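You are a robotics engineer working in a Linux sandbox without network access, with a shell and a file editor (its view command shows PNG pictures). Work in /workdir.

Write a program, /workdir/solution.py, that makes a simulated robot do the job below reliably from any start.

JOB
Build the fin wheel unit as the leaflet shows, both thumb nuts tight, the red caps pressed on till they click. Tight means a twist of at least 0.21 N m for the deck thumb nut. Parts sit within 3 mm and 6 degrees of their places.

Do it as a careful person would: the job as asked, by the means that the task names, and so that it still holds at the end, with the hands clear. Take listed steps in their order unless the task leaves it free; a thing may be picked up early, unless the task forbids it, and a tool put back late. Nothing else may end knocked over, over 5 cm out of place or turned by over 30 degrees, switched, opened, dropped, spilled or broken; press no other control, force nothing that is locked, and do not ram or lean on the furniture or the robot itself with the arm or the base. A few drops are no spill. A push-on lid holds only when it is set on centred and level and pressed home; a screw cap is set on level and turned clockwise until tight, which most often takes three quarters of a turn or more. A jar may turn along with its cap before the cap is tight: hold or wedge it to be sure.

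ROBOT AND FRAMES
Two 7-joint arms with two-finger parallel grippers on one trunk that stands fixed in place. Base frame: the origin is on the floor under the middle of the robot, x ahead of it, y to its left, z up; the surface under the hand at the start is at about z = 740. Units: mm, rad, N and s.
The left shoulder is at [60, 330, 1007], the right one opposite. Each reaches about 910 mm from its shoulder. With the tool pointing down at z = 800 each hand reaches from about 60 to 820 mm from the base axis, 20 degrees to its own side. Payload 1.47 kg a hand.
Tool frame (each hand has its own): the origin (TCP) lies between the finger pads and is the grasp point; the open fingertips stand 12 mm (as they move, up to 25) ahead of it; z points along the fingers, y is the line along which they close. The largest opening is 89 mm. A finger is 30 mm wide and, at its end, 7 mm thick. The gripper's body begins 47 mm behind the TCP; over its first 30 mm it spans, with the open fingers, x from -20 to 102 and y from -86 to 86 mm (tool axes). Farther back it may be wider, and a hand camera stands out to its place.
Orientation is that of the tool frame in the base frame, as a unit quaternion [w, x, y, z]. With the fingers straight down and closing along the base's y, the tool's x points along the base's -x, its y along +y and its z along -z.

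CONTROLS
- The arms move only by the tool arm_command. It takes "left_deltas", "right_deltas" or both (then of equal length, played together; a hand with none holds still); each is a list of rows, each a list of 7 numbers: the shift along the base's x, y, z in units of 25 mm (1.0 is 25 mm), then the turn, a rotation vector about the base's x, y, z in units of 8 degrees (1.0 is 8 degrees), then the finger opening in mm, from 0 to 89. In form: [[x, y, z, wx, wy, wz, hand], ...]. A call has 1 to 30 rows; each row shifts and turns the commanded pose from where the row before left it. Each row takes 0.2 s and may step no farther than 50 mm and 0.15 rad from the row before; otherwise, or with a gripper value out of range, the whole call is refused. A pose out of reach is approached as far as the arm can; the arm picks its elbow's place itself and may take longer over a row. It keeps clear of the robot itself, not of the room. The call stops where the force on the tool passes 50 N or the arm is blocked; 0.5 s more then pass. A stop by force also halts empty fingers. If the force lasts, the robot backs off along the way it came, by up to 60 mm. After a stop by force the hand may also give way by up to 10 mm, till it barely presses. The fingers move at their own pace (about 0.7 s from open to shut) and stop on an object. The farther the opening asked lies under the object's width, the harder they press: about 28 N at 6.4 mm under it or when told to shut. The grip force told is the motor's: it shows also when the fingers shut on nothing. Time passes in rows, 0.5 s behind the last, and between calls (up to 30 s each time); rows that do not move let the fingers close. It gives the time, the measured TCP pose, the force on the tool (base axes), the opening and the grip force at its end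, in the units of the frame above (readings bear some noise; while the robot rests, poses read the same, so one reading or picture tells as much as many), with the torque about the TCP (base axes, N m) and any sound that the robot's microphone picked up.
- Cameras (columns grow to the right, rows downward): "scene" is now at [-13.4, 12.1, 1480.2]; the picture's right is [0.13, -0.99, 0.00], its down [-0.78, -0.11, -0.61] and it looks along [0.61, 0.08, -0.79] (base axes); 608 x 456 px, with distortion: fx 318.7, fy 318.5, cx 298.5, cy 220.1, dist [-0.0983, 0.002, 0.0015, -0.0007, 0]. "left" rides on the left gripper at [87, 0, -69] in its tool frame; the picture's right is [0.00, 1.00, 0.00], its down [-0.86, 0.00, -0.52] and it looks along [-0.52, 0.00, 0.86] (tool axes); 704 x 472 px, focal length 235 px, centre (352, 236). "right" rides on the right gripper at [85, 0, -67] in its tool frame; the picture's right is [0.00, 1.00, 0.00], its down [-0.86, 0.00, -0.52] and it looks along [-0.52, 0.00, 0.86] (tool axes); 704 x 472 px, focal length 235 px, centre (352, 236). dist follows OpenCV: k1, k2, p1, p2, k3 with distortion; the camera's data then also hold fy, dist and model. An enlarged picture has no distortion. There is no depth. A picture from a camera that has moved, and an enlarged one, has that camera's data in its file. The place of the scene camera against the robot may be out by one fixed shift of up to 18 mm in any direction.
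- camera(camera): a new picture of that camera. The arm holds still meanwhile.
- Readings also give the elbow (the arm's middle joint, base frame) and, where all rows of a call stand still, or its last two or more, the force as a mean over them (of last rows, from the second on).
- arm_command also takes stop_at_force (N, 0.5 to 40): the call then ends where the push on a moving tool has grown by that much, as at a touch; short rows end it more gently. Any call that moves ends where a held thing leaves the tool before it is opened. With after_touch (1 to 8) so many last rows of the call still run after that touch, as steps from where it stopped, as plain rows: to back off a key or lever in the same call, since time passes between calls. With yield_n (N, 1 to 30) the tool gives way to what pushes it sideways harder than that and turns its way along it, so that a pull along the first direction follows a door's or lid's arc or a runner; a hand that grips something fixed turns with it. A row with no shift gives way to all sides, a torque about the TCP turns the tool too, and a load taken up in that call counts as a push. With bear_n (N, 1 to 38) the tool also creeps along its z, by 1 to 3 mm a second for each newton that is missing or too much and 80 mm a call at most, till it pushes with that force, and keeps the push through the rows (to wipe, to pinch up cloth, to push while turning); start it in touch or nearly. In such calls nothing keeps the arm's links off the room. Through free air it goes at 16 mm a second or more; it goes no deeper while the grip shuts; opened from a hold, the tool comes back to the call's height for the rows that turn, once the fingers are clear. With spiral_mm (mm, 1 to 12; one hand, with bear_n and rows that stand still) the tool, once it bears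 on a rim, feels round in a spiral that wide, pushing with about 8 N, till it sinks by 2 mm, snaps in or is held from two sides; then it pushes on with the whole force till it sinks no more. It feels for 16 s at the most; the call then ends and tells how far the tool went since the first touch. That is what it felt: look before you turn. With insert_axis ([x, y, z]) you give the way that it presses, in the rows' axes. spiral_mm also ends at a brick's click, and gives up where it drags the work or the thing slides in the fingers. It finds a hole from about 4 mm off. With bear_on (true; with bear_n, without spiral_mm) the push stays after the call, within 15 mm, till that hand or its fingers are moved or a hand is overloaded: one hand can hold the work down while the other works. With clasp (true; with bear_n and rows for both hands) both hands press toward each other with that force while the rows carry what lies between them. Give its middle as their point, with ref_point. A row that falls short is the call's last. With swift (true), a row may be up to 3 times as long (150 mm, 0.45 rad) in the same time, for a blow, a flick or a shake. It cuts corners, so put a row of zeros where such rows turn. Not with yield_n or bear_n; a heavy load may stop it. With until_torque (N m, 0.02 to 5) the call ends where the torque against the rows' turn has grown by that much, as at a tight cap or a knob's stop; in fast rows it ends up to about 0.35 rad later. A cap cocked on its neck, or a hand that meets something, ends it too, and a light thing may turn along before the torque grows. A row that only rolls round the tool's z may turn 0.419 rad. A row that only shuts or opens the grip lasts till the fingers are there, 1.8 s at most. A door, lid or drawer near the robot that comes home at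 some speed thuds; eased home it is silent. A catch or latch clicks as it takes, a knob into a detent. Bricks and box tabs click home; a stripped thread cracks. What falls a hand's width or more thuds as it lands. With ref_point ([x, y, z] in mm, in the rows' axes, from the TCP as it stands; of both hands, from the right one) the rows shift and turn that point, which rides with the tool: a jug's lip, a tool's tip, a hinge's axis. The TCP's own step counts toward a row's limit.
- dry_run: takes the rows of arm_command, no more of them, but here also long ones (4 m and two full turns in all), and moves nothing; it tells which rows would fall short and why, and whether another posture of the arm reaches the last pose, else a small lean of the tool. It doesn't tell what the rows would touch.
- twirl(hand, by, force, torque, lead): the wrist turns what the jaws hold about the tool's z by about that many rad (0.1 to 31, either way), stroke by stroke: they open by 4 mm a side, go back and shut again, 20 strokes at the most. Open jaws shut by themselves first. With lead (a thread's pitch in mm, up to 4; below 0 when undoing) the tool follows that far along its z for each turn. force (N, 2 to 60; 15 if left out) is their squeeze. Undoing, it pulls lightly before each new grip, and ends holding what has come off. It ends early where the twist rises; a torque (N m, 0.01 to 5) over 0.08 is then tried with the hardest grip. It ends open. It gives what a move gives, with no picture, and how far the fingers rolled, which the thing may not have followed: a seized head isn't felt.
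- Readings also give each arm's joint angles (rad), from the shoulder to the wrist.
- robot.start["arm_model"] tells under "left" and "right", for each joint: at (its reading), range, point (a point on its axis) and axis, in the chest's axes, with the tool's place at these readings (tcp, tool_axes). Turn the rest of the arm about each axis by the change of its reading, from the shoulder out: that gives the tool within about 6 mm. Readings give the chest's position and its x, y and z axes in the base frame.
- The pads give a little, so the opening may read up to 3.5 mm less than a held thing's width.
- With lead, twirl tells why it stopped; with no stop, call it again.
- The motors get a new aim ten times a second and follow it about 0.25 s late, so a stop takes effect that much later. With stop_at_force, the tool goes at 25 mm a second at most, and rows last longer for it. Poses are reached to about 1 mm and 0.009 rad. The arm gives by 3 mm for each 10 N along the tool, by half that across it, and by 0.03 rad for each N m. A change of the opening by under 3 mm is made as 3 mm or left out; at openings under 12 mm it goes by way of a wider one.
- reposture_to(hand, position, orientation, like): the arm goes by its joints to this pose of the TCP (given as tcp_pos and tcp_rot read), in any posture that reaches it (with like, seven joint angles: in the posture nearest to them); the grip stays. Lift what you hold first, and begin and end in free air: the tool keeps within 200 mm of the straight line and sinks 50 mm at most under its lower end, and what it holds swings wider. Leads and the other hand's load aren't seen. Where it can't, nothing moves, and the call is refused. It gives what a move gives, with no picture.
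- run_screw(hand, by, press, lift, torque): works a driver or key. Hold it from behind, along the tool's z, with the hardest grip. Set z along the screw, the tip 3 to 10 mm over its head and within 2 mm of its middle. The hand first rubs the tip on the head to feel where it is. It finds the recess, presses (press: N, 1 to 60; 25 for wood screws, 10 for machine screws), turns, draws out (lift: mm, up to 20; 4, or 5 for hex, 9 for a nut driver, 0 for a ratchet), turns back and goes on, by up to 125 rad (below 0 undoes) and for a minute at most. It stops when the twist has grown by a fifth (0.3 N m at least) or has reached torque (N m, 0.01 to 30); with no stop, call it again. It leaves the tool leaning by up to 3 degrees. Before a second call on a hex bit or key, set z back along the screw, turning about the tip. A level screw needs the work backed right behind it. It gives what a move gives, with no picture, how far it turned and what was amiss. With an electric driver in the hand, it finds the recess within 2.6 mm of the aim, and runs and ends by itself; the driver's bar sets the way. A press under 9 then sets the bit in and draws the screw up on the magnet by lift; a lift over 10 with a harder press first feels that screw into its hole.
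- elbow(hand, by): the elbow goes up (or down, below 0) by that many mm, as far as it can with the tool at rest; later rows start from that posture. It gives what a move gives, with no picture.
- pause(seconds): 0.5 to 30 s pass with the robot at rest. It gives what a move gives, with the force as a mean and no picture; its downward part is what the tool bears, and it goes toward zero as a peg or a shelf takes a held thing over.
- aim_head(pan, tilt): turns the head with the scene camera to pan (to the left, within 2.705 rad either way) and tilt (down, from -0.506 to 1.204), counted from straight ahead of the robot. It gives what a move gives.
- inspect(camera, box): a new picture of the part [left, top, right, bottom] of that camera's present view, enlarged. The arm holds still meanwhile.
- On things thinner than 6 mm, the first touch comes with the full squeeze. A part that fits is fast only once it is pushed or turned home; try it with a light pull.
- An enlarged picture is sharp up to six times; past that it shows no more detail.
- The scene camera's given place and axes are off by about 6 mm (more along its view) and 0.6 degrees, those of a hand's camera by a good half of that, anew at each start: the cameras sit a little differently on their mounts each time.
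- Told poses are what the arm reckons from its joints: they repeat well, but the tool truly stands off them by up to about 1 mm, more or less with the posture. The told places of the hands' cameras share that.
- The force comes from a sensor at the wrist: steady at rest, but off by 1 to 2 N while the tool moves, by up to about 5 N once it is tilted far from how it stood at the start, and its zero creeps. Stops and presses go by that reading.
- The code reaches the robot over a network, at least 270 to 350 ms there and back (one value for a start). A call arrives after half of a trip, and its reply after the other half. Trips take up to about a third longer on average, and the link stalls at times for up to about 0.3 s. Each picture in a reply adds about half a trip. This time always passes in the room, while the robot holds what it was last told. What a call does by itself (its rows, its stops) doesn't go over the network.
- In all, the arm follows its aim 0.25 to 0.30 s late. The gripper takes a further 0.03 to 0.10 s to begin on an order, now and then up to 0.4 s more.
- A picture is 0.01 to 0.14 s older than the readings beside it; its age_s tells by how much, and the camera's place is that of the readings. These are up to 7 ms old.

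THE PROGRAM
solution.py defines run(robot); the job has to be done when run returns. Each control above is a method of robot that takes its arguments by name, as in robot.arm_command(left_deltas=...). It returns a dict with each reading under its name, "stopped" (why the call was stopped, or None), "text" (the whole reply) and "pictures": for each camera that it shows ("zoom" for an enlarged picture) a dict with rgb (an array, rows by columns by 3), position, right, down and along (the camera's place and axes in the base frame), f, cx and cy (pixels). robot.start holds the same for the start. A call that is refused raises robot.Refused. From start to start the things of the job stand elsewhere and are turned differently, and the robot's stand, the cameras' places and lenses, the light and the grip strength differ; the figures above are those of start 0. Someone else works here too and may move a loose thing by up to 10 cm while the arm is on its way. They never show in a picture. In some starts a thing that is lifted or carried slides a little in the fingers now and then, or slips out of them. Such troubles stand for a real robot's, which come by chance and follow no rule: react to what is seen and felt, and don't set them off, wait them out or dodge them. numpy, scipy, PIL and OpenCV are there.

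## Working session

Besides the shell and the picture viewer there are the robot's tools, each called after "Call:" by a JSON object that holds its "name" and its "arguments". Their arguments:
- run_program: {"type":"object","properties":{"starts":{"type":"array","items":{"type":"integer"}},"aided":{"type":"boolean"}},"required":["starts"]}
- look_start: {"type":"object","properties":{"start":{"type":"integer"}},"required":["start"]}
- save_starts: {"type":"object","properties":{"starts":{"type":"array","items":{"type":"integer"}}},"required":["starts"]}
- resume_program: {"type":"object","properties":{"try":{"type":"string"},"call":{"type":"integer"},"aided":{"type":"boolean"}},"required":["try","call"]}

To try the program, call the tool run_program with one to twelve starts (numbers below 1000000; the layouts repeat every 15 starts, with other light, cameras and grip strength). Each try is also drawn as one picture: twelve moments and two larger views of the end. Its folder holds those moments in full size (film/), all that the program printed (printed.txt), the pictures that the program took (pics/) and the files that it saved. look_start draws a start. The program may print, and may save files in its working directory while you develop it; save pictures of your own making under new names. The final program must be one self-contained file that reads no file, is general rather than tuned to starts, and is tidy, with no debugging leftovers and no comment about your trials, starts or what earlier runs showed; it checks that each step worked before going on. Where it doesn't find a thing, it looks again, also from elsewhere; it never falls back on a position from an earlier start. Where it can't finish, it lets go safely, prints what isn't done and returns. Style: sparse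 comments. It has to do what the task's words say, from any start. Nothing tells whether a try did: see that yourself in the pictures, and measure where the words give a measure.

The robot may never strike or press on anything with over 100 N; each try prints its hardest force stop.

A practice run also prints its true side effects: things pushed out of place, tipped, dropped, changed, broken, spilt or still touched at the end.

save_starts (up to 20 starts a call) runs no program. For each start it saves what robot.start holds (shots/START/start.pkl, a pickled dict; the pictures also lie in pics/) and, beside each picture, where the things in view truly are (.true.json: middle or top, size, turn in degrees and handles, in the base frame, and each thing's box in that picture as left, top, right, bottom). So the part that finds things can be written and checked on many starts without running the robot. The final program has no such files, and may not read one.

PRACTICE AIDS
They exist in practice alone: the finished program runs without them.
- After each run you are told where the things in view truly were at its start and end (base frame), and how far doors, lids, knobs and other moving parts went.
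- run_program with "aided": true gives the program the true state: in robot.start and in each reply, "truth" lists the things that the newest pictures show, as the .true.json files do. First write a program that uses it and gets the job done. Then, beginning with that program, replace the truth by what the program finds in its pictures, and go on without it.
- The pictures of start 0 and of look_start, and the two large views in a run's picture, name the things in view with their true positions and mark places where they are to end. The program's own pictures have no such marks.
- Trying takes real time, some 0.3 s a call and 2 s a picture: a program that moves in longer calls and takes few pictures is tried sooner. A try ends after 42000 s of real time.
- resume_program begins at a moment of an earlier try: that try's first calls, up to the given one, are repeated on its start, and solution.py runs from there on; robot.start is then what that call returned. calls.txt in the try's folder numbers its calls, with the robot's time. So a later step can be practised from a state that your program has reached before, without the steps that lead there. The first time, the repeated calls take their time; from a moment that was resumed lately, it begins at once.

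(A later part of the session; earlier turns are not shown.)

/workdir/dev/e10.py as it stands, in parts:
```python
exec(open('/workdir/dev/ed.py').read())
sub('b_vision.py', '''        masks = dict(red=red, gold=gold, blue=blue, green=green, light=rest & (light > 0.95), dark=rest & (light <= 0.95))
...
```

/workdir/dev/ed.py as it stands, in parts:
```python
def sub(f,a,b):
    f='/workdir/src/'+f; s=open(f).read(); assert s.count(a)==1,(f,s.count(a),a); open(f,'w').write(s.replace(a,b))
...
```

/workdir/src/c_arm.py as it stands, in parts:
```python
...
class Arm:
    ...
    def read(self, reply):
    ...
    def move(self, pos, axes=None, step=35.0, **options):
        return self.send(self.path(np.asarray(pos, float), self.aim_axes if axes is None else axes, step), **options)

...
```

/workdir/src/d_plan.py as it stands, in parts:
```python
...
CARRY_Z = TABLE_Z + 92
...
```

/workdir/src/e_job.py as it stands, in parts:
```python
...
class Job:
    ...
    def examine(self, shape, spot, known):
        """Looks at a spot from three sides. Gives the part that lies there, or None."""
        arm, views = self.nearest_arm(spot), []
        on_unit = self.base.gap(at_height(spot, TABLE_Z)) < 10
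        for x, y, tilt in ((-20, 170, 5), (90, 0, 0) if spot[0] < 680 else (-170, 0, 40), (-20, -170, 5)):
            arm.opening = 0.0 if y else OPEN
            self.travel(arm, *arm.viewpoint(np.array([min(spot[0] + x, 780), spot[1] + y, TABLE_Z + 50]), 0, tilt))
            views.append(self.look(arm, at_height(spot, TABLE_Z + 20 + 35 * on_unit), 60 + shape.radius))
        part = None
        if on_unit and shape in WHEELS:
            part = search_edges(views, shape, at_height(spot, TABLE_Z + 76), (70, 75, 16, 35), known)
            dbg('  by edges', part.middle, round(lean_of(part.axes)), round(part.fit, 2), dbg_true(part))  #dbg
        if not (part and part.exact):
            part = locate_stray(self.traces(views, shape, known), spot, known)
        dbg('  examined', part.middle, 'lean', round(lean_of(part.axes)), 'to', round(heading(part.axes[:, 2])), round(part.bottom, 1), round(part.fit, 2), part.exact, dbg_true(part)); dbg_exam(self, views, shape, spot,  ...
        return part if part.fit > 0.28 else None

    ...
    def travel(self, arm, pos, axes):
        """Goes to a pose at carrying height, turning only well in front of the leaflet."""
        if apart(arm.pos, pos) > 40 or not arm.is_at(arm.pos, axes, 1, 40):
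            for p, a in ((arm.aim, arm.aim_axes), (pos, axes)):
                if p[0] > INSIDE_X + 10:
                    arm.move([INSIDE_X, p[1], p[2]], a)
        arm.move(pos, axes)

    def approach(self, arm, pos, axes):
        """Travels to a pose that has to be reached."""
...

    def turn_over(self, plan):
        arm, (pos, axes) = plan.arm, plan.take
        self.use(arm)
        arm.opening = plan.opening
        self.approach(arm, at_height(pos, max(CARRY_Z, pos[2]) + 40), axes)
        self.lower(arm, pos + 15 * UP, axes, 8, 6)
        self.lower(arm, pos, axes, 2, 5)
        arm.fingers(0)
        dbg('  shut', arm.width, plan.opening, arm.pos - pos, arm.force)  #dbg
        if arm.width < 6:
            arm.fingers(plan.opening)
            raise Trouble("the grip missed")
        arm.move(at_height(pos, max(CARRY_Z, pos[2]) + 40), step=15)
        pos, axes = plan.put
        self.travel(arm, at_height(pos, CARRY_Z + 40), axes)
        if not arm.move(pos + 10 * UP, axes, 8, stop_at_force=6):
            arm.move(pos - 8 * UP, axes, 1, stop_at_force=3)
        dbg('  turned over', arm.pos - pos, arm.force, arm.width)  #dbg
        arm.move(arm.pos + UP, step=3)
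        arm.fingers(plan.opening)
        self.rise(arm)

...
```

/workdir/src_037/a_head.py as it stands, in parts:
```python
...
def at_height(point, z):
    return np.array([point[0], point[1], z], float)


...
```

```bash
cd /workdir && cat src/b_shapes.py; cat dev/x_drop.py; cat dev/drops.sh; cat dev/sum.sh
```

```text
# ---------------------------------------------------------------- the kit

ANY, DARKER, LIGHTER, ORANGE, REDDER = (0, 0, 0), (-0.6, -0.6, -0.6), (1, 0, 0), (1, 0, -0.5), (1, -1, 0)


def circle(radius, z, centre=(0, 0), inside=ANY, n=48):
    """Edge samples as rows of point, direction, the inside's contrast and whether it shows the spin."""
    a = np.arange(n) * 2 * np.pi / n
    c, s, o = np.cos(a), np.sin(a), np.ones(n)
    return np.column_stack([centre[0] + radius * c, centre[1] + radius * s, z * o, -s, c, 0 * o,
                            np.tile(inside, (n, 1)), 0 * o])


def polygon(corners, z, per_side, inside=ANY):
    rows = []
    for a, b in zip(corners, np.roll(corners, -1, axis=0)):
        for k in np.linspace(0.12, 0.88, per_side):
            rows.append([*(a + k * (b - a)), z, *unit(b - a), 0, *inside, 1])
    return np.array(rows)


def hexagon(flats, z):
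    a = np.radians(30 + 60 * np.arange(6))
    return polygon(flats / np.sqrt(3) * np.column_stack([np.cos(a), np.sin(a)]), z, 9)


def rectangle(length, width, z, per_side):
    return polygon(np.array([[1, 1], [-1, 1], [-1, -1], [1, -1]]) * [length / 2, width / 2], z, per_side)


@dataclass(eq=False)
class Shape:
    name: str
    edges: np.ndarray
    solids: list                  # upright cylinders: x, y, radius, bottom, top
    period: float = 0.0           # degrees after which its spin repeats
    grip: float = 0.0             # width between the pads
    tips: float = 0.0             # height of the fingertips above its underside
    looks: list = field(default_factory=list)   # rings of one colour: colour, height, inner and outer radius
    slab: tuple = ()              # length, width and thickness of a flat body
    vague: float = 0.25           # how far its edges may show from where they are listed
    rests: tuple = (0, 90, 180)   # the leans at which it lies still without a prop

    @property
    def height(self):
        return max(s[4] for s in self.solids)

    @property
    def radius(self):
        return max(np.hypot(*body[:, :2].T).max() for body in self.bodies)

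    @property
    def footprint(self):
        """Points that cover the table under it."""
        if self.slab:
            return np.array(list(product(np.linspace(-0.5, 0.5, 15), np.linspace(-0.5, 0.5, 7), [0]))) * self.slab
        return np.vstack([np.zeros(3), circle(self.radius, 0, n=16)[:, :3]])

    @property
    def colour(self):
        return self.looks[0][0] if self.looks else "light"

    @cached_property
    def bodies(self):
        """Corner points of the convex bodies that make it up."""
        bodies = [np.vstack([circle(radius, z, (x, y), n=24)[:, :3] for z in (bottom, top)])
                  for x, y, radius, bottom, top in self.solids]
        if self.slab:
            bodies.append(np.array(list(product((-0.5, 0.5), (-0.5, 0.5), (0, 1)))) * self.slab)
        return bodies


# The unit's frame: x away from the robot, y to its left, z = 0 on the table.
SHAFTS = [(25, 45), (25, -45), (-25, 45), (-25, -45)]
IDLER_PIN = (25, 0)
POSTS = [(0, 110), (0, -110)]
BASE_SIZE, PLATE_SIZE, HANDLE_SIZE = (140, 270, 16), (250, 110, 4), (27, 17.5, 22)
COLLAR_Z, POST_Z, NUT_Z, WHEEL_Z, CAP_Z = 20.0, 45.3, 49.5, 51.7, 66.0
IDLER_PIN_Z, STUD_Z, SHAFT_Z = 40.5, 59.0, 74.0

BASE = Shape("base", np.vstack(
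    [circle(9.8, COLLAR_Z - 1, c, ORANGE, 32) for c in SHAFTS + [IDLER_PIN]]
    + [circle(2.6, SHAFT_Z, c, LIGHTER, 16) for c in SHAFTS]
    + [circle(3.05, STUD_Z, c, LIGHTER, 16) for c in POSTS]),
    [(*c, 5, 16, 66) for c in SHAFTS] + [(*c, 4, 66, SHAFT_Z - 1.4) for c in SHAFTS]
    + [(*IDLER_PIN, 5, 16, IDLER_PIN_Z)] + [(*c, 9, 16, POST_Z) for c in POSTS]
    + [(*c, 4, POST_Z, STUD_Z - 1) for c in POSTS], slab=BASE_SIZE)
IDLER = Shape("idler gear", np.vstack([circle(5.1, 22, inside=DARKER), circle(11, 22), circle(16.9, 10)]),
              [(0, 0, 16.9, 0, 10), (0, 0, 22.5, 3, 7), (0, 0, 11, 10, 21), (0, 0, 10, 21, 22)], 0, 22, 12,
              [("light", 8, 9, 17), ("light", 22, 6, 10), ("light", 14, 5, 11), ("clear", 8, 26, 31)],
              rests=(0, 90, 136, 180))
GEAR = Shape("drive gear", np.vstack([circle(5.25, 46, inside=DARKER), hexagon(15.1, 46), circle(21.9, 10, n=72)]),
             [(0, 0, 21.9, 0, 10), (0, 0, 27.5, 3, 7), (0, 0, 11, 10, 32), (0, 0, 9, 32, 45), (0, 0, 7.5, 45, 46)],
             60, 22, 14, [("dark", 8, 0, 16), ("dark", 8, 16, 24), ("dark", 43, 0, 7), ("clear", 8, 32, 37)],
             rests=(0, 90, 118, 180))
GEAR_TOP = Shape("gear's top", np.vstack([hexagon(15.1, 46), circle(2.6, SHAFT_Z - COLLAR_Z, inside=LIGHTER, n=32)]),
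                 GEAR.solids, 60)
NUT = Shape("thumb nut", np.vstack([circle(4.7, 30, inside=DARKER), circle(13, 30)]),
            [(0, 0, 8, 0, 18), (0, 0, 14, 18, 29), (0, 0, 13, 29, 30)], 0, 28, 14,
            [("dark", 28, 0, 12), ("dark", 20, 0, 12), ("dark", 6, 0, 6), ("clear", 24, 20, 25)],
            rests=(0, 72, 90, 180))
WHEEL_EDGES = np.vstack([circle(23.7, 14, n=72), hexagon(20, 14)])
WHEEL_SOLIDS = [(0, 0, 24.5, 0, 13), (0, 0, 23.5, 13, 14)]
GREY_WHEEL = Shape("pulling wheel", WHEEL_EDGES, WHEEL_SOLIDS, 60, 49, 2.5,
                   [("light", 14, 13, 18), ("light", 14, 18, 23), ("unlit", 14, 0, 8), ("clear", 10, 29, 34)])
GOLD_WHEEL = Shape("sealing wheel", WHEEL_EDGES, WHEEL_SOLIDS, 60, 49, 2.5,
                   [("gold", 14, 13, 18), ("gold", 14, 18, 23), ("clear", 10, 29, 34)])
CAP = Shape("wheel cap", np.vstack([circle(13, 12.7, inside=REDDER), circle(13, 2, inside=REDDER)]),
            [(0, 0, 13, 2, 12.7), (0, 0, 10, 12.7, 14)], 0, 26, 2.5,
            [("red", 13, 0, 11), ("red", 3, 0, 11), ("clear", 7, 19, 24)])
PLATE = Shape("deck plate", np.vstack(
    [circle(12.45, 4, (y, x), DARKER) for x, y in SHAFTS] + [circle(4.5, 4, (y, x), DARKER, 24) for x, y in POSTS]
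    + [rectangle(250.4, 110.3, 4, 20), rectangle(*HANDLE_SIZE, 6)]),
    [(x, y, 4.7, 4, 22) for x in (-9.3, -3, 3, 9.3) for y in (-4.5, 4.5)], 180, 17.5, 6.5, slab=PLATE_SIZE,
    vague=0.7)
WHEELS = (GREY_WHEEL, GOLD_WHEEL)
SMALL_PARTS = [GEAR, IDLER, GREY_WHEEL, GOLD_WHEEL, NUT, CAP]


@dataclass(eq=False)
class Part:
    shape: Shape
    pos: np.ndarray
    axes: np.ndarray = field(default_factory=lambda: np.eye(3))
    fit: float = 0.0
    exact: bool = False           # seen from close by

    @property
    def yaw(self):
        return heading(self.axes[:, 0])

    @property
    def middle(self):
        return self.point(UP * self.shape.height / 2)

    @property
    def bottom(self):
        return np.vstack(self.outlines())[:, 2].min()

    def point(self, local):
        return self.pos + np.asarray(local, float) @ self.axes.T

    def carried_by(self, frame):
        """This part, given in the frame, in base coordinates."""
        return Part(self.shape, frame.point(self.pos), frame.axes @ self.axes, self.fit)

    def seen_from(self, frame):
        return Part(self.shape, (self.pos - frame.pos) @ frame.axes, frame.axes.T @ self.axes, self.fit)

    def outlines(self):
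        return [self.point(body) for body in self.shape.bodies]

    def moved(self, shift, rotation=np.eye(3)):
        """This part shifted, and turned about its middle."""
        axes = rotation @ self.axes
        return Part(self.shape, self.middle + shift - axes[:, 2] * self.shape.height / 2, axes)

    def gap(self, points):
        """How far points are from the part and the room under it."""
        x, y, z = np.moveaxis((points - self.pos) @ self.axes, -1, 0)
        gaps = [(np.hypot(x - a, y - b) - radius, z - top) for a, b, radius, _, top in self.shape.solids]
        if self.shape.slab:
            length, width, thickness = self.shape.slab
            gaps.append((np.maximum(abs(x) - length / 2, abs(y) - width / 2), z - thickness))
        return np.min([np.maximum(beside, above) for beside, above in gaps], axis=0)



DROP = {0, 1, 2, 3, 4, 6, 7, 8, 9, 10, 11, 12, 13, 14, 15}
class Job(Job):
    rng = None
    def bring(self, arm, seat):
        key = len(self.built)
        if self.rng is None:
            self.rng = np.random.default_rng(int(abs(self.arms[0].lens).sum() * 1000))
        if key in DROP and self.rng.random() < 0.4: DROP.discard(key)
        if key in DROP and seat.pos[2] > TABLE_Z + 5:
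            DROP.discard(key)
            self.rise(arm); pos, axes = self.pose_for(arm, seat)
            kind = self.rng.integers(3)
            if seat.shape is PLATE: kind = 0
            if kind == 0: offset = self.rng.normal(0, 4, 2)
            elif kind == 1: offset = self.base.point(at_height(SHAFTS[self.rng.integers(2, 4)], 0))[:2] - seat.pos[:2] + self.rng.normal(0, 2.5, 2)
            else: offset = self.base.point([self.rng.uniform(-50, 20), self.rng.uniform(-90, 90), 0])[:2] - seat.pos[:2]
            self.travel(arm, pos + at_height(offset, CARRY_Z - seat.pos[2]), axes)
            held, arm.held = arm.held.carried_by(arm), None
            arm.fingers(held.shape.grip + 16)
            self.robot.pause(seconds=1.5)
            self.look(arm, seat.pos, 200)
            dbg('DROPPED', key, held.shape.name, kind, (held.pos - self.base.pos)[:2].round(), dbg_true(Part(held.shape, held.pos - 30 * UP)))
            raise Trouble("dropped on purpose")
        return super().bring(arm, seat)
for f in runs/$1*/dbg.txt; do echo "== $f $(tail -1 $(dirname $f)/printed.txt | cut -c1-60)"; grep -E "DROPPED|RETRY|TURNOVER|GAVE" $f | grep -v "on purpose" | sed -E 's/DROPPED ([0-9]+) [a-z]+ ([a-z]+) ([0-9]).*tilt ([0-9]+) z \[([0-9]+).*/\nD\1 \2 k\3 t\4 z\5/; s/TURNOVER.*/T/; s/RETRY (the )?/!/' | tr '\n' ' ' | sed 's/  D/\nD/g' | cut -c1-230; echo; done
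for f in runs/$1*/dbg.txt; do echo "== ${f:5:14} steps $(grep -c STEP $f) caught $(grep push $f | awk '{print $2}' | sort -n | tail -1) stop $(grep -c staged $f) untw $(grep -c UNTWIST $f) $(tail -1 $(dirname $f)/printed.txt | cut -c1-50)"; grep -E "RETRY|STOP|OFF|HEARD|SHORT|SLID|SEARCH|GAVE" $f | cut -c1-150 | head -${2:-6}; done
```

```bash
cd /workdir && cat src/b_vision.py
```

```text
# ---------------------------------------------------------------- seeing

def sample(image, uv, outside=cv2.BORDER_CONSTANT):
    uv = np.clip(uv, -9, 9999).astype(np.float32)
    return cv2.remap(image, uv[..., 0], uv[..., 1], cv2.INTER_LINEAR, borderMode=outside)


class View:
    """A picture without distortion, its camera corrected by mount, and the hand that may stand in it."""

    def __init__(self, picture, mount, hand=None):
        self.told = picture["position"], np.column_stack([picture[k] for k in ("right", "down", "along")])
        self.f, self.centre = picture["f"], np.array([picture["cx"], picture["cy"]])
        self.image = cv2.GaussianBlur(picture["rgb"].astype(np.float32), (0, 0), 0.8)
        self.size = np.array(self.image.shape[1::-1])
        self.hand = hand
        self.correct(mount)

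    def correct(self, mount):
        pos, axes = self.told
        self.pos, self.axes = pos + axes @ mount[:3], axes @ turn(mount[3:])

    def project(self, points):
        local = (points - self.pos) @ self.axes
        return self.f * local[..., :2] / np.maximum(local[..., 2:], 1.0) + self.centre

    def scale(self, point):
        """Pixels per mm at a point."""
        return self.f / max((point - self.pos) @ self.axes[:, 2], 1.0)

    def shows(self, points):
        uv = self.project(points)
        seen = np.all((uv > 2) & (uv < self.size - 3), axis=-1)
        if self.hand:
            pos, axes, opening = self.hand
            start, eye = (points - pos) @ axes, (self.pos - pos) @ axes
            way = eye - start + 1e-9
            for low, high in finger_boxes(opening) + [PALM * (1.2, 1.2, 1)]:
                a, b = (low - 0.8 - start) / way, (high + 0.8 - start) / way
                enter, leave = np.minimum(a, b).max(-1), np.maximum(a, b).min(-1)
                seen &= (enter > leave) | (leave < 0) | (enter > 1)
        return seen

    def grain(self, point):
        """The direction of the edges, as a doubled angle weighted by their clearness, blurred to suit a point."""
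        sigma = max(1.0, 0.45 * self.scale(point))
        tone = cv2.GaussianBlur(np.sqrt(self.image + 8), (0, 0), sigma)
        gy, gx = np.gradient(tone, axis=(0, 1))
        power = (gx * gx + gy * gy).sum(2)
        doubled = np.dstack([(gx * gx - gy * gy).sum(2), (2 * gx * gy).sum(2)])
        floor = max(12 * np.median(power), (0.12 / sigma) ** 2)
        return cv2.GaussianBlur(doubled / (power + floor)[..., None], (0, 0), sigma).astype(np.float32)

    def colours(self):
        """Masks of the kit's colours, told from the mat's green in the same picture."""
        r, g, b = cv2.split(self.image + 3)
        warm, cool = np.log(r / g), np.log(b / g)
        greenish = (warm < -0.15) & (cool < 0.15) & (warm + cool < -0.55) & (g > 20)
        if greenish.mean() < 0.02:
            mat_warm, mat_cool, mat_light = -0.8, -0.2, np.median(g)
        else:
            mat_warm, mat_cool, mat_light = (np.median(c[greenish]) for c in (warm, cool, g))
        warm, cool, light = warm - mat_warm, cool - mat_cool, g / mat_light
        cold = warm < max(-0.55 * mat_warm, 0.42)
        red = (warm > 0.9 - 0.9 * mat_warm) & (r > 0.45 * mat_light) & (cool > -0.7)
        gold = (warm > 0.7) & (cool < -0.55) & (r > 0.45 * mat_light)
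        blue = cold & (cool > 0.38) & (b > 0.45 * mat_light)
        green = cold & ~blue & (light > 0.4)
        rest = ~(red | gold | blue | green)
        bright = rest & (light > 0.95)
        return dict(red=red, gold=gold, blue=blue, green=green, clear=green | blue,
                    light=bright, dark=rest & ~bright, unlit=~bright)


def unhidden(view, part, others=()):
    """Which of the part's edge samples the camera can see."""
    points = part.point(part.shape.edges[:, :3])
    seen = view.shows(points)
    for body in (part, *others):
        start = (points - body.pos) @ body.axes
        way = (view.pos - points) @ body.axes + 1e-9
        for x, y, radius, bottom, top in body.shape.solids:
            a, b = (bottom + 0.2 - start[:, 2]) / way[:, 2], (top - 0.2 - start[:, 2]) / way[:, 2]
            enter, leave = np.maximum(np.minimum(a, b), 0), np.maximum(a, b)
            off = start[:, :2] - (x, y)
            nearest = np.clip(-(off * way[:, :2]).sum(1) / (way[:, :2] ** 2).sum(1), enter, leave)
            miss = np.linalg.norm(off + nearest[:, None] * way[:, :2], axis=1)
            seen &= (leave < enter) | (miss > radius - 0.15)
    return seen


def projected(view, edges, pos, axes):
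    """Where edge samples lie in the picture and their inward normals there, for one pose or many."""
    points = pos[..., None, :] + edges[:, :3] @ np.swapaxes(axes, -1, -2)
    uv = view.project(points)
    along = unit(view.project(points + 0.2 * edges[:, 3:6] @ np.swapaxes(axes, -1, -2)) - uv)
    return uv, np.stack([along[..., 1], -along[..., 0]], -1)


def edge_scores(view, grain, edges, positions, axes):
    """How well the edges agree with the picture, for each of many poses."""
    scores = []
    for k in range(0, len(axes), 2000):
        uv, n = projected(view, edges, positions[k:k + 2000], axes[k:k + 2000])
        g = sample(grain, uv)
        scores.append((g[..., 0] * (n[..., 0] ** 2 - n[..., 1] ** 2) + g[..., 1] * 2 * n[..., 0] * n[..., 1]).mean(1))
    return np.concatenate(scores)


def best_pose(view, grain, edges, positions, axes):
    """The best of all pairings of these positions and axes."""
    positions, axes = np.broadcast_arrays(np.asarray(positions)[..., None], np.asarray(axes))
    positions, axes = positions[..., 0].reshape(-1, 3), axes.reshape(-1, 3, 3)
    best = np.argmax(edge_scores(view, grain, edges, positions, axes))
    return positions[best], axes[best]


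def match_edges(view, part, reach, others=()):
    """For the visible edge samples: the picture's edge within reach mm across them, and how clear it is."""
    edges = part.shape.edges[unhidden(view, part, others)]
    if len(edges) < 12:
        return edges[:0, :3], np.zeros((0, 2)), np.zeros((0, 2)), np.zeros(0)
    uv, normal = projected(view, edges, part.pos, part.axes)
    pixels = max(reach * view.scale(part.pos), 2.0)
    offsets = np.arange(-np.ceil(pixels) - 1, np.ceil(pixels) + 1.1, 0.5)
    line = uv[:, None] + offsets[:, None] * normal[:, None]
    side = normal[:, None, ::-1] * (1, -1)
    profile = sum(sample(view.image, line + k * side, cv2.BORDER_REPLICATE) for k in (-1, 0, 1)) / 3
    slope = (profile[:, 2:] - profile[:, :-2]) / np.sqrt(profile.mean((1, 2), keepdims=True) + 8)
    offsets, inside = offsets[1:-1], edges[:, None, 6:9]
    strength = np.where(inside.any(2), (slope * inside).sum(2), np.linalg.norm(slope, axis=2))
    k = 1 + np.argmax((strength * np.exp(-(offsets / pixels) ** 2))[:, 1:-1], axis=1)
    rows = np.arange(len(k))
    for _ in range(2):
        k = np.clip(k + np.argmax([strength[rows, k + d] for d in (-1, 0, 1)], axis=0) - 1, 1, len(offsets) - 2)
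    before, peak, after = (strength[rows, k + d] for d in (-1, 0, 1))
    fine = np.clip(0.25 * (after - before) / np.maximum(2 * peak - before - after, 1e-6), -0.5, 0.5)
    weight = np.clip(peak / 0.6 - 0.3, 0, 1) * (peak >= np.maximum(before, after))
    return edges[:, :3], uv + (offsets[k] + fine)[:, None] * normal, normal, weight


def misfit(view, part, matches):
    """The matched edges' distances from the part's, in mm."""
    points, targets, normal, _ = matches
    return ((view.project(part.point(points)) - targets) * normal).sum(1) / view.scale(part.pos)


def settle(errors, weights, x, slacks):
    """Robust least squares. x is in units of its prior spread; slacks are the errors expected, round by round."""
    for slack in slacks:
        e = errors(x)
        slopes = np.column_stack([(errors(x + 1e-3 * d) - e) / 1e-3 for d in np.eye(len(x))])
        w = weights / (slack ** 2 + e ** 2)
        x = x - np.linalg.solve(slopes.T * w @ slopes + np.eye(len(x)), slopes.T * w @ e + x)
    return x


def refine(view, part, freedom, frame=np.eye(3), others=(), reaches=(1.5, 0.8, 0.5)):
    """Fits the part's pose to the picture's edges.

    freedom: how far it may shift along (mm) and turn about (degrees) the frame's axes. Sets fit, the share
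    of its visible edges that were found.
    """
    freedom = np.asarray(freedom, float)
    free = freedom > 0

    def moved(x):
        change = np.zeros(6)
        change[free] = x * freedom[free]
        return part.moved(frame @ change[:3], turn(frame @ np.radians(change[3:])))

    x = np.zeros(free.sum())
    for reach in reaches:
        matches = match_edges(view, moved(x), reach, others)
        if not len(matches[0]):
            return Part(part.shape, part.pos, part.axes)
        x = settle(lambda x: misfit(view, moved(x), matches), matches[3] / 3, x, np.array([0.6, 0.3, 0.25]) * reach)
    found = moved(x)
    close = abs(misfit(view, found, matches)) < max(part.shape.vague, 0.7 / view.scale(found.pos))
    found.fit = float((close * matches[3]).sum() / max(len(close), 40))
    return found


def spread(limit, step):
    n = int(round(limit / step))
    return np.arange(-n, n + 1) * step


def rough_pose(view, guess, edges, places):
    """The best of these places for an upright part, and the best spin there."""
    shape, grain = guess.shape, view.grain(guess.pos)
    plain = edges[edges[:, 9] == 0]
    pos, axes = best_pose(view, grain, plain if len(plain) else edges, places, guess.axes)
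    if shape.period == 60:
        spins = np.array([axes @ spin(a) for a in spread(30, 1.5)])
        pos, axes = best_pose(view, grain, shape.edges[shape.edges[:, 9] == 1], pos, spins)
    return pos, axes


def locate(view, guess, within, others=(), freedom=(3, 3, 0, 0, 0, 5)):
    """The exact place and spin of an upright part that stands within so many mm of the guess."""
    shape, pos, axes = guess.shape, guess.pos, guess.axes
    edges = shape.edges[unhidden(view, guess, others)]
    if len(edges) < 30:
        return Part(shape, pos, axes)
    places = pos + np.array(list(product(spread(within, 0.7), spread(within, 0.7), [0])))
    if shape is PLATE:
        spins = np.array([spin(a) @ axes for a in spread(3, 0.75)])[:, None]
        pos, axes = best_pose(view, view.grain(pos), edges[::4], places, spins)
    else:
        pos, axes = rough_pose(view, guess, edges, places)
    return refine(view, Part(shape, pos, axes), np.multiply(freedom, [1] * 5 + [shape.period > 0]), others=others)


def locate_held(view, guess, frame):
    """The pose of a held part, which may sit off centre or have slid down. The pads close along the frame's y."""
    shape, places = guess.shape, [guess.pos]
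    edges = shape.edges[unhidden(view, guess)]
    if len(edges) > 20:
        grain = view.grain(guess.pos)
        for xs, zs in ((spread(3, 0.5), [0]), (spread(1, 1), np.arange(-12, 1, 0.5))):
            shifts = np.array(list(product(xs, spread(2, 0.5), zs))) @ frame.T
            places.append(best_pose(view, grain, edges, guess.pos + shifts, guess.axes)[0])
    still, *slid = (refine(view, Part(shape, pos, guess.axes), (1, 1, z, 0, 0.3, 3 * (shape.period > 0)), frame,
                           reaches=(2, 1, 0.5)) for pos, z in zip(places, (0.8, 0.8, 2.5)))
    slid = [p for p in slid if p.fit > 1.25 * still.fit + 0.08 and p.pos[2] < guess.pos[2] + 2.5]
    return max([still] + slid, key=lambda p: p.fit)


def locate_on_pin(view, seat, others, highest):
    """The pose of a part that may sit on its pin, up to so many mm above its seat."""
    shape = seat.shape
    edges = shape.edges[unhidden(view, seat, others)]
    if len(edges) < 20:
        return Part(shape, seat.pos, seat.axes)
    pos, axes = rough_pose(view, seat, edges, seat.pos + UP * np.arange(-2, highest, 0.7)[:, None])
    return refine(view, Part(shape, pos, axes), (0.3, 0.3, 5, 0, 0, 3 * (shape.period > 0)), others=others,
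                  reaches=(2, 1, 0.5))


def disc(radius, inner=0.0):
    n = int(np.ceil(radius))
    r = np.hypot(*np.mgrid[-n:n + 1, -n:n + 1])
    return ((r <= radius) & (r >= inner)).astype(np.uint8)


class Map:
    """What some views show of a patch of the table, seen from above. The screens are known parts that hide some."""
    CELL = 2.0

    def __init__(self, views, low, high, screens=()):
        self.views, self.low = views, np.array(low, float)
        self.screens = [body for part in screens for body in part.outlines()]
        xs, ys = (np.arange(a, b, self.CELL) for a, b in zip(low, high))
        self.xy = np.stack(np.meshgrid(xs, ys, indexing="ij"), -1)
        self.masks = [view.colours() for view in views]
        self.levels = {}

    def level(self, height):
        """For each view, the pixels of the cells at that height and which cells are taken from it."""
        if height not in self.levels:
            points = np.dstack([self.xy, np.full(self.xy.shape[:2], TABLE_Z + height)])
            taken, self.levels[height] = np.zeros(points.shape[:2], bool), []
            for view in self.views:
                seen = view.shows(points) & ~taken & ~self.shadow(view.pos, TABLE_Z + height)
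                taken |= seen
                self.levels[height].append((view.project(points), seen))
        return self.levels[height]

    def shadow(self, eye, z):
        hidden = np.zeros(self.xy.shape[:2], np.uint8)
        for body in self.screens:
            if body[:, 2].max() > z:
                cast = eye + (body - eye) * ((z - eye[2]) / (np.maximum(body[:, 2:], z) - eye[2]))
                cv2.fillConvexPoly(hidden, cv2.convexHull(np.column_stack(self.cell(cast)[::-1]).astype(np.int32)), 1)
        return self.grown(hidden, 2)

    def seen(self, height):
        return sum(seen.astype(np.float32) for _, seen in self.level(height))

    def colour(self, name, height):
        return sum(sample(masks[name].astype(np.float32), uv) * seen
                   for masks, (uv, seen) in zip(self.masks, self.level(height)))

    def cell(self, points):
        index = np.round((np.asarray(points)[..., :2] - self.low) / self.CELL).astype(int)
        return tuple(np.moveaxis(np.clip(index, 0, np.array(self.xy.shape[:2]) - 1), -1, 0))

    def regions(self, mask):
        count, labels = cv2.connectedComponents(mask.astype(np.uint8))
        return [labels == k for k in range(1, count)]

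    def rectangle(self, region):
        """Middle, length, width and heading of the rectangle round a region."""
        corners = cv2.boxPoints(cv2.minAreaRect(self.xy[region].astype(np.float32)))
        short, long = sorted((corners[1] - corners[0], corners[2] - corners[1]), key=np.linalg.norm)
        return corners.mean(0), np.linalg.norm(long), np.linalg.norm(short), heading(long)

    def bulky(self, mask, size):
        return cv2.morphologyEx(mask.astype(np.uint8), cv2.MORPH_OPEN, disc(size / 2 / self.CELL)) > 0

    def base(self):
        """The blue base, placed by its five orange collars."""
        blue = cv2.morphologyEx((self.colour("blue", 16) > 0.5).astype(np.uint8), cv2.MORPH_CLOSE, disc(8))
        regions = [r for r in self.regions(self.bulky(blue, 50)) if r.sum() * self.CELL ** 2 > 12000]
        if not regions:
            return None
        region = max(regions, key=np.sum)
        orange = self.colour("gold", COLLAR_Z) + self.colour("red", COLLAR_Z) + 0.4 * self.colour("dark", COLLAR_Z)
        near = cv2.filter2D(orange, -1, disc(5) / disc(5).sum())
        centres, best = self.xy[region], None
        for yaw in spread(30, 2):
            collars = np.array(SHAFTS + [IDLER_PIN]) @ spin(yaw)[:2, :2].T
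            score = np.sqrt(np.maximum(near[self.cell(centres[:, None] + collars)], 0)).mean(1)
            if best is None or score.max() > best.fit:
                best = Part(BASE, at_height(centres[score.argmax()], TABLE_Z), spin(yaw), score.max())
        return best if best.fit > 0.3 else None

    def near(self, part, margin):
        """The cells within a margin of the part's footprint."""
        return part.gap(np.dstack([self.xy, np.full(self.xy.shape[:2], TABLE_Z)])) < margin

    def grown(self, mask, margin):
        return cv2.dilate(mask.astype(np.uint8), disc(margin / self.CELL)) > 0

    def surroundings(self, base):
        """The cells beyond the free mat: floor, leaflet and bin."""
        other = (self.colour("green", 0) < 0.5) & ~self.near(base, 30) & ~self.shadow(self.views[0].pos, TABLE_Z)
        regions = self.regions(self.bulky(cv2.morphologyEx(other.astype(np.uint8), cv2.MORPH_CLOSE, disc(1)), 80))
        outer = [r for r in regions if r[0].any() or r[-1].any() or r[:, 0].any() or r[:, -1].any()]
        outer = np.any(outer + [other & False], axis=0)
        return outer | (self.grown(outer, 12) & other)

    def plate(self, allowed):
        light = cv2.morphologyEx(((self.colour("light", 4) > 0.5) & allowed).astype(np.uint8), cv2.MORPH_CLOSE, disc(2))
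        for contour in cv2.findContours(light, cv2.RETR_EXTERNAL, cv2.CHAIN_APPROX_SIMPLE)[0]:
            cv2.drawContours(light, [contour], -1, 1, -1)
        for region in self.regions(self.bulky(light, 60)):
            middle, length, width, yaw = self.rectangle(region)
            if abs(length - PLATE_SIZE[0]) < 30 and abs(width - PLATE_SIZE[1]) < 22:
                return Part(PLATE, at_height(middle, TABLE_Z), spin(yaw), 1.0)
        return None

    def small_parts(self, allowed, shapes):
        """The upright parts of these shapes whose middles lie in the allowed cells."""
        found = []
        for shape in shapes:
            shares, evidence = [], 1
            for colour, height, inner, outer in shape.looks:
                ring = disc(outer / self.CELL, inner / self.CELL).astype(np.float32)
                hits, total = (cv2.filter2D(m, -1, ring / ring.sum())
                               for m in (self.colour(colour, height), self.seen(height)))
                shares.append((hits + 0.04) / (total + 0.06))
                evidence = np.minimum(evidence, hits + (colour == "clear"))
            body, around = np.array(shares[:-1]), shares[-1]
            score = 0.75 * body.mean(0) + 0.25 * around
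            score *= allowed & (body.min(0) > 0.6) & (around > 0.4) & (evidence > 0.3)
            for _ in range(8):
                peak = np.unravel_index(score.argmax(), score.shape)
                if score[peak] < 0.78:
                    break
                off = np.linalg.norm(self.xy - self.xy[peak], axis=-1)
                weight = np.maximum(score - score[peak] + 0.03, 0) * (off < 9)
                middle = (self.xy * weight[..., None]).sum((0, 1)) / weight.sum()
                found.append(Part(shape, at_height(middle, TABLE_Z), fit=float(score[peak])))
                score[off < 1.5 * shape.radius] = 0
        kept = []
        for part in sorted(found, key=lambda p: -p.fit - 0.1 * (p.shape is GEAR)):
            if all(apart(part.pos, k.pos) > 0.85 * (part.shape.radius + k.shape.radius) for k in kept):
                kept.append(part)
        return kept


class Trace:
    """How much each pixel of a view speaks for a stray part of this shape. Known things and beyond(points) are mute."""
    STEP = 2

    def __init__(self, view, shape, known, beyond):
        self.view, self.shape = view, shape
        masks = {name: mask[::self.STEP, ::self.STEP] for name, mask in view.colours().items()}
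        self.vote = np.where(masks[shape.colour], 1.0, np.where(masks["clear"], -1.0, -0.3)).astype(np.float32)
        uv = np.dstack(np.meshgrid(*(np.arange(0, n, self.STEP) for n in view.size)))
        rays = np.dstack([(uv - view.centre) / view.f, np.ones(uv.shape[:2])]) @ view.axes.T
        ground = view.pos + rays * (TABLE_Z - view.pos[2]) / np.minimum(rays[..., 2:], -0.05)
        self.scale = view.scale(ground[len(ground) // 2, ground.shape[1] // 2]) / self.STEP
        bodies = [body for part in known for body in part.outlines()[:len(part.shape.solids)]]
        bodies += [part.outlines()[-1] for part in known if part.shape is PLATE and shape.colour == "light"]
        mute = cv2.dilate(self.cover(bodies), disc(4 * self.scale)) > 0
        mute |= beyond(ground) & (shape.colour in ("light", "dark"))
        self.vote[(mute & ~masks["clear"]) | ~view.shows(ground)] = 0

    def cover(self, bodies):
        mask = np.zeros(self.vote.shape, np.uint8)
        for body in bodies:
            corners = np.clip(self.view.project(body) * 8 / self.STEP, -30000, 30000).astype(np.int32)
            cv2.fillConvexPoly(mask, cv2.convexHull(corners), 1, shift=3)
        return mask

    def coloured(self, part):
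        """The part's outline, less a wheel's face where that mirrors the table."""
        mask = self.cover(part.outlines())
        if self.shape in WHEELS:
            ray, axis = unit(part.middle - self.view.pos), part.axes[:, 2]
            if (ray - 2 * (ray @ axis) * axis)[2] < 0.05:
                mask[self.cover([part.point(circle(23.5, self.shape.height * (ray @ axis < 0), n=24)[:, :3])]) > 0] = 0
        return mask

    def support(self, points):
        """The mean vote round each of these points."""
        around = cv2.GaussianBlur(self.vote, (0, 0), 0.3 * self.shape.radius * self.scale)
        return sample(around, self.view.project(points) / self.STEP)

    def score(self, part):
        """The votes for the part, in square mm."""
        return cv2.sumElems(self.vote * self.coloured(part))[0] / self.scale ** 2

    def agreement(self, part):
        """The mean vote on the part where it isn't mute, less the share of its colour just outside."""
        outline = self.cover(part.outlines())
        rim = cv2.dilate(outline, disc(5 * self.scale)) - cv2.dilate(outline, disc(1.5 * self.scale))
        total, heard = (cv2.mean(vote, self.coloured(part))[0] for vote in (self.vote, np.float32(self.vote != 0)))
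        return total / max(heard, 0.5) - cv2.mean(np.maximum(self.vote, 0), rim)[0]


def hole_below(views, cap):
    """Above zero if the cap's dark hole is seen in its underside rather than in its top."""
    evidence = 0.0
    for view, (height, sign) in product(views, ((0, 1), (CAP.height - 0.7, -1))):
        facing = -sign * unit(view.pos - cap.middle) @ cap.axes[:, 2]
        spots = [cap.point([circle(r, height)[:, :3] for r in radii]) for radii in ((1, 2, 3, 4), (7, 8, 9))]
        middle, ring = (sample(view.image[..., 0], view.project(points)) + 1 for points in spots)
        evidence += sign * max(facing - 0.1, 0) * np.clip(0.7 - np.percentile(middle, 5) / np.median(ring), -0.2, 0.4)
    return evidence


def search_edges(views, shape, top, span, known):
    """The pose of a part from its edges in several views, whatever it rests on.

    Its top face lies near top. span: how far off along x, y and z, and how many degrees it may lean.
    """
    rng, edges = np.random.default_rng(0), shape.edges[::3]
    grains = [view.grain(top) for view in views]
    twins = [p.point(UP * shape.height) for p in known if p.shape.edges is shape.edges]
    limits = np.array([*span, span[3], 30.0])
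    poses = rng.uniform(-limits, limits, (int(np.clip(np.prod(span) / 10, 5000, 200000)), 6))
    for scatter in (2, 2, 1.5, 1, 1, 0.6, 0.3, 0.2):
        angles, tops = np.radians(poses[:, 3:]), top + poses[:, :3]
        axes = turn(angles * (1, 1, 0)) @ turn(angles * (0, 0, 1))
        places = tops - shape.height * axes[:, :, 2]
        scores = sum(edge_scores(view, grain, edges, places, axes) for view, grain in zip(views, grains))
        for twin in twins:
            scores[np.linalg.norm(tops - twin, axis=1) < 9] = -1
        best = np.argsort(-scores)[:200]
        noise = rng.normal(0, scatter, (8000, 6)) * (1, 1, 1.5, 3, 3, 5)
        poses = np.vstack([poses[best], np.clip(poses[best].repeat(40, axis=0) + noise, -limits, limits)])
    part = Part(shape, places[best[0]], axes[best[0]])
    checks = [refine(view, part, (0.7, 0.7, 0.7, 1.5, 1.5, 3), others=known) for view in views]
    part.fit = float(np.median([check.fit for check in checks]))
    part.exact = part.fit > 0.45
    return part


def floor_under(point, known):
    """The height of the table, the base or the plate, whichever is next under a point."""
    slabs = [p for p in known if p.shape.slab and p.pos[2] < point[2] and p.gap(at_height(point, p.pos[2])) < 0]
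    return max([TABLE_Z] + [p.pos[2] + p.shape.slab[2] for p in slabs])


def locate_stray(traces, near, known):
    """The pose of a part that lies anyhow near a point, from its outline in several views."""
    shape, views = traces[0].shape, [trace.view for trace in traces]
    cells = at_height(near, TABLE_Z) + np.array(list(product(spread(60, 4), spread(60, 4), np.arange(6, 95, 4))))
    cells = cells[np.min([thing.gap(cells) for thing in known], axis=0) > 0]
    middle = cells[np.argmax(sum(trace.support(cells[None])[0] for trace in traces) - 0.002 * cells[:, 2])]

    def rated(part):
        above = part.bottom - floor_under(part.middle, known)
        part.pos[2] -= min(above, 0)
        propped = max(above, 0) / 5 + min(abs(lean_of(part.axes) - lean) for lean in shape.rests) / 20
        part.fit = sum(trace.score(part) for trace in traces) - 0.6 * shape.radius ** 2 * min(propped, 1)
        return part

    def polished(part, steps):
        for mm in steps:
            for _ in range(8):
                before = part
                for way in np.vstack([np.eye(3), -np.eye(3)]):
                    tries = part.moved(mm * way), part.moved(0, turn(1.3 * mm / shape.radius * part.axes @ way))
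                    part = max(part, *map(rated, tries), key=lambda p: p.fit)
                if part is before:
                    break
        return part

    if shape is PLATE:
        turns, steps = [spin(yaw) for yaw in range(0, 180, 20)], [12, 4]
    else:
        leans = [(0, 0), (180, 0), *product((40, *shape.rests[1:-1]), range(0, 360, 45))]
        turns, steps = [spin(way) @ turn([0, np.radians(lean), 0]) for lean, way in leans], [4]
    starts = [Part(shape, middle - UP * shape.height / 2).moved(0, rotation) for rotation in turns]
    starts += [part.moved(UP * (floor_under(middle, known) - part.bottom)) for part in starts]
    rough = sorted((polished(rated(part), steps) for part in starts), key=lambda p: -p.fit)
    best = max((polished(part, [2, 1, 0.5]) for part in rough[:6]), key=lambda p: p.fit)
    if (shape is CAP and hole_below(views, best) < 0) or (shape in WHEELS and lean_of(best.axes) > 90):
        best = best.moved(0, turn(np.pi * best.axes[:, 0]))
    if shape is PLATE:
        best = max((refine(view, best, [3] * 6, reaches=(4, 2, 1, 0.6)) for view in views), key=lambda p: p.fit)
    elif lean_of(best.axes) < 35:
        standing = [locate(view, Part(shape, at_height(best.middle, TABLE_Z)), 8, known) for view in views]
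        if np.median([part.fit for part in standing]) > 0.5:
            return max(standing, key=lambda p: p.fit)
        perched = search_edges(views, shape, best.point(UP * shape.height), (7, 7, 7, 35), known)
        if perched.exact:
            return perched
    best.fit = float(np.mean([trace.agreement(best) for trace in traces]))
    return best


def calibrate(views, base, mount, base_freedom):
    """The camera's mount and the base's pose that agree with all the views, and the share of edges that fit."""
    matched = []
    for view in views:
        view.correct(mount)
        guess = Map([view], base.pos[:2] - (140, 200), base.pos[:2] + (140, 200)).base()
        if guess:
            guess = refine(view, guess, (10, 10, 20, 0, 0, 5), reaches=(5, 4, 3))
            guess = refine(view, guess, (10, 10, 20, 1, 1, 5), reaches=(3, 2, 1, 0.6))
            if guess.fit > 0.45:
                matched.append((view, match_edges(view, guess, 0.6)))
    if not matched:
        return mount, base, 0
    freedom = np.array([8, 8, 12, 0.008, 0.008, 0.008, *base_freedom])

    def moved(x):
        change = x * freedom
        for view, _ in matched:
            view.correct(change[:6])
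        return change[:6], Part(BASE, base.pos + change[6:9], spin(change[9]) @ base.axes)

    def errors(x):
        part = moved(x)[1]
        return np.concatenate([misfit(view, part, m) for view, m in matched])

    weights = np.concatenate([m[3] for _, m in matched]) / 30
    x = settle(errors, weights, np.zeros(10), (20, 5, 2, 1, 0.6, 0.4, 0.4, 0.4))
    mount, base = moved(x)
    good = sum(np.median(abs(misfit(view, base, m))[m[3] > 0.5]) < max(0.4, 0.6 / view.scale(base.pos))
               for view, m in matched)
    return mount, base, good
```

```bash
cd /workdir && cat dev/ed.py && python3 - <<'E'
exec(open('/workdir/dev/ed.py').read())
sub('src/e_job.py','''        arm.opening = plan.opening
        self.approach(arm, at_height(pos, max(CARRY_Z, pos[2]) + 40), axes)
''','''        arm.opening, lifted = plan.opening, at_height(pos, max(CARRY_Z, pos[2]) + 40)
        self.approach(arm, lifted, axes)
''')
sub('src/e_job.py','''        arm.move(at_height(pos, max(CARRY_Z, pos[2]) + 40), step=15)
        pos, axes = plan.put
        self.travel(arm, at_height(pos, CARRY_Z + 40), axes)
''','''        arm.move(lifted, step=15)
        try:
            self.approach(arm, at_height(plan.put[0], CARRY_Z + 40), plan.put[1])
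            pos, axes = plan.put
        except Trouble:
            self.approach(arm, lifted, axes)
''')
sub('src/e_job.py','''    def turn_over(self, plan):
''','''    def turn_over(self, plan):
        """Carries out a turnover. If the arm falls short of the new pose, the part goes back where it lay."""
''')
sub('src/e_job.py','part.fit > 0.28 else None','part.fit > 0.35 else None')
E
python3 dev/build.py dev/x_drop.py; grep -n "def turn_over" -A28 src/e_job.py
```

```text
def sub(f,a,b):
    f='/workdir/src/'+f; s=open(f).read(); assert s.count(a)==1,(f,s.count(a),a); open(f,'w').write(s.replace(a,b))
def cut(f,a,b,new):
    f='/workdir/src/'+f; s=open(f).read(); i=s.index(a); j=s.index(b,i+1) if b else len(s); open(f,'w').write(s[:i]+new+s[j:])
1803 lines
398:    def turn_over(self, plan):
399-        arm, (pos, axes) = plan.arm, plan.take
400-        self.use(arm)
401-        arm.opening = plan.opening
402-        self.approach(arm, at_height(pos, max(CARRY_Z, pos[2]) + 40), axes)
403-        self.lower(arm, pos + 15 * UP, axes, 8, 6)
404-        self.lower(arm, pos, axes, 2, 5)
405-        arm.fingers(0)
406-        dbg('  shut', arm.width, plan.opening, arm.pos - pos, arm.force)  #dbg
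407-        if arm.width < 6:
408-            arm.fingers(plan.opening)
409-            raise Trouble("the grip missed")
410-        arm.move(at_height(pos, max(CARRY_Z, pos[2]) + 40), step=15)
411-        pos, axes = plan.put
412-        self.travel(arm, at_height(pos, CARRY_Z + 40), axes)
413-        if not arm.move(pos + 10 * UP, axes, 8, stop_at_force=6):
414-            arm.move(pos - 8 * UP, axes, 1, stop_at_force=3)
415-        dbg('  turned over', arm.pos - pos, arm.force, arm.width)  #dbg
416-        arm.move(arm.pos + UP, step=3)
417-        arm.fingers(plan.opening)
418-        self.rise(arm)
419-
420-    # ---- deciding
421-
422-    def choose(self, place):
423-        """The best grip on a part for this place, and the spot where it has to stop over, if any."""
424-        parts = [p for p in self.loose if p.shape is place.shape]
425-        if not parts:
426-            raise Trouble(f"no {place.shape.name} is in sight")Traceback (most recent call last):
  File "<stdin>", line 2, in <module>
  File "<string>", line 2, in sub
FileNotFoundError: [Errno 2] No such file or directory: '/workdir/src/src/e_job.py'
```

```bash
cd /workdir && python3 - <<'E'
exec(open('/workdir/dev/ed.py').read())
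sub('e_job.py','''        arm.opening = plan.opening
        self.approach(arm, at_height(pos, max(CARRY_Z, pos[2]) + 40), axes)
''','''        arm.opening, lifted = plan.opening, at_height(pos, max(CARRY_Z, pos[2]) + 40)
        self.approach(arm, lifted, axes)
''')
sub('e_job.py','''        arm.move(at_height(pos, max(CARRY_Z, pos[2]) + 40), step=15)
        pos, axes = plan.put
        self.travel(arm, at_height(pos, CARRY_Z + 40), axes)
''','''        arm.move(lifted, step=15)
        try:
            self.approach(arm, at_height(plan.put[0], CARRY_Z + 40), plan.put[1])
            pos, axes = plan.put
        except Trouble:
            self.approach(arm, lifted, axes)
''')
sub('e_job.py','''    def turn_over(self, plan):
''','''    def turn_over(self, plan):
        """Carries out a turnover. If the arm falls short of the new pose, the part goes back where it lay."""
''')
sub('e_job.py','part.fit > 0.28 else None','part.fit > 0.35 else None')
E
python3 dev/build.py dev/x_drop.py; grep -n "def turn_over" -A28 src/e_job.py
```

```text
1807 lines
398:    def turn_over(self, plan):
399-        """Carries out a turnover. If the arm falls short of the new pose, the part goes back where it lay."""
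400-        arm, (pos, axes) = plan.arm, plan.take
401-        self.use(arm)
402-        arm.opening, lifted = plan.opening, at_height(pos, max(CARRY_Z, pos[2]) + 40)
403-        self.approach(arm, lifted, axes)
404-        self.lower(arm, pos + 15 * UP, axes, 8, 6)
405-        self.lower(arm, pos, axes, 2, 5)
406-        arm.fingers(0)
407-        dbg('  shut', arm.width, plan.opening, arm.pos - pos, arm.force)  #dbg
408-        if arm.width < 6:
409-            arm.fingers(plan.opening)
410-            raise Trouble("the grip missed")
411-        arm.move(lifted, step=15)
412-        try:
413-            self.approach(arm, at_height(plan.put[0], CARRY_Z + 40), plan.put[1])
414-            pos, axes = plan.put
415-        except Trouble:
416-            self.approach(arm, lifted, axes)
417-        if not arm.move(pos + 10 * UP, axes, 8, stop_at_force=6):
418-            arm.move(pos - 8 * UP, axes, 1, stop_at_force=3)
419-        dbg('  turned over', arm.pos - pos, arm.force, arm.width)  #dbg
420-        arm.move(arm.pos + UP, step=3)
421-        arm.fingers(plan.opening)
422-        self.rise(arm)
423-
424-    # ---- deciding
425-
426-    def choose(self, place):
```

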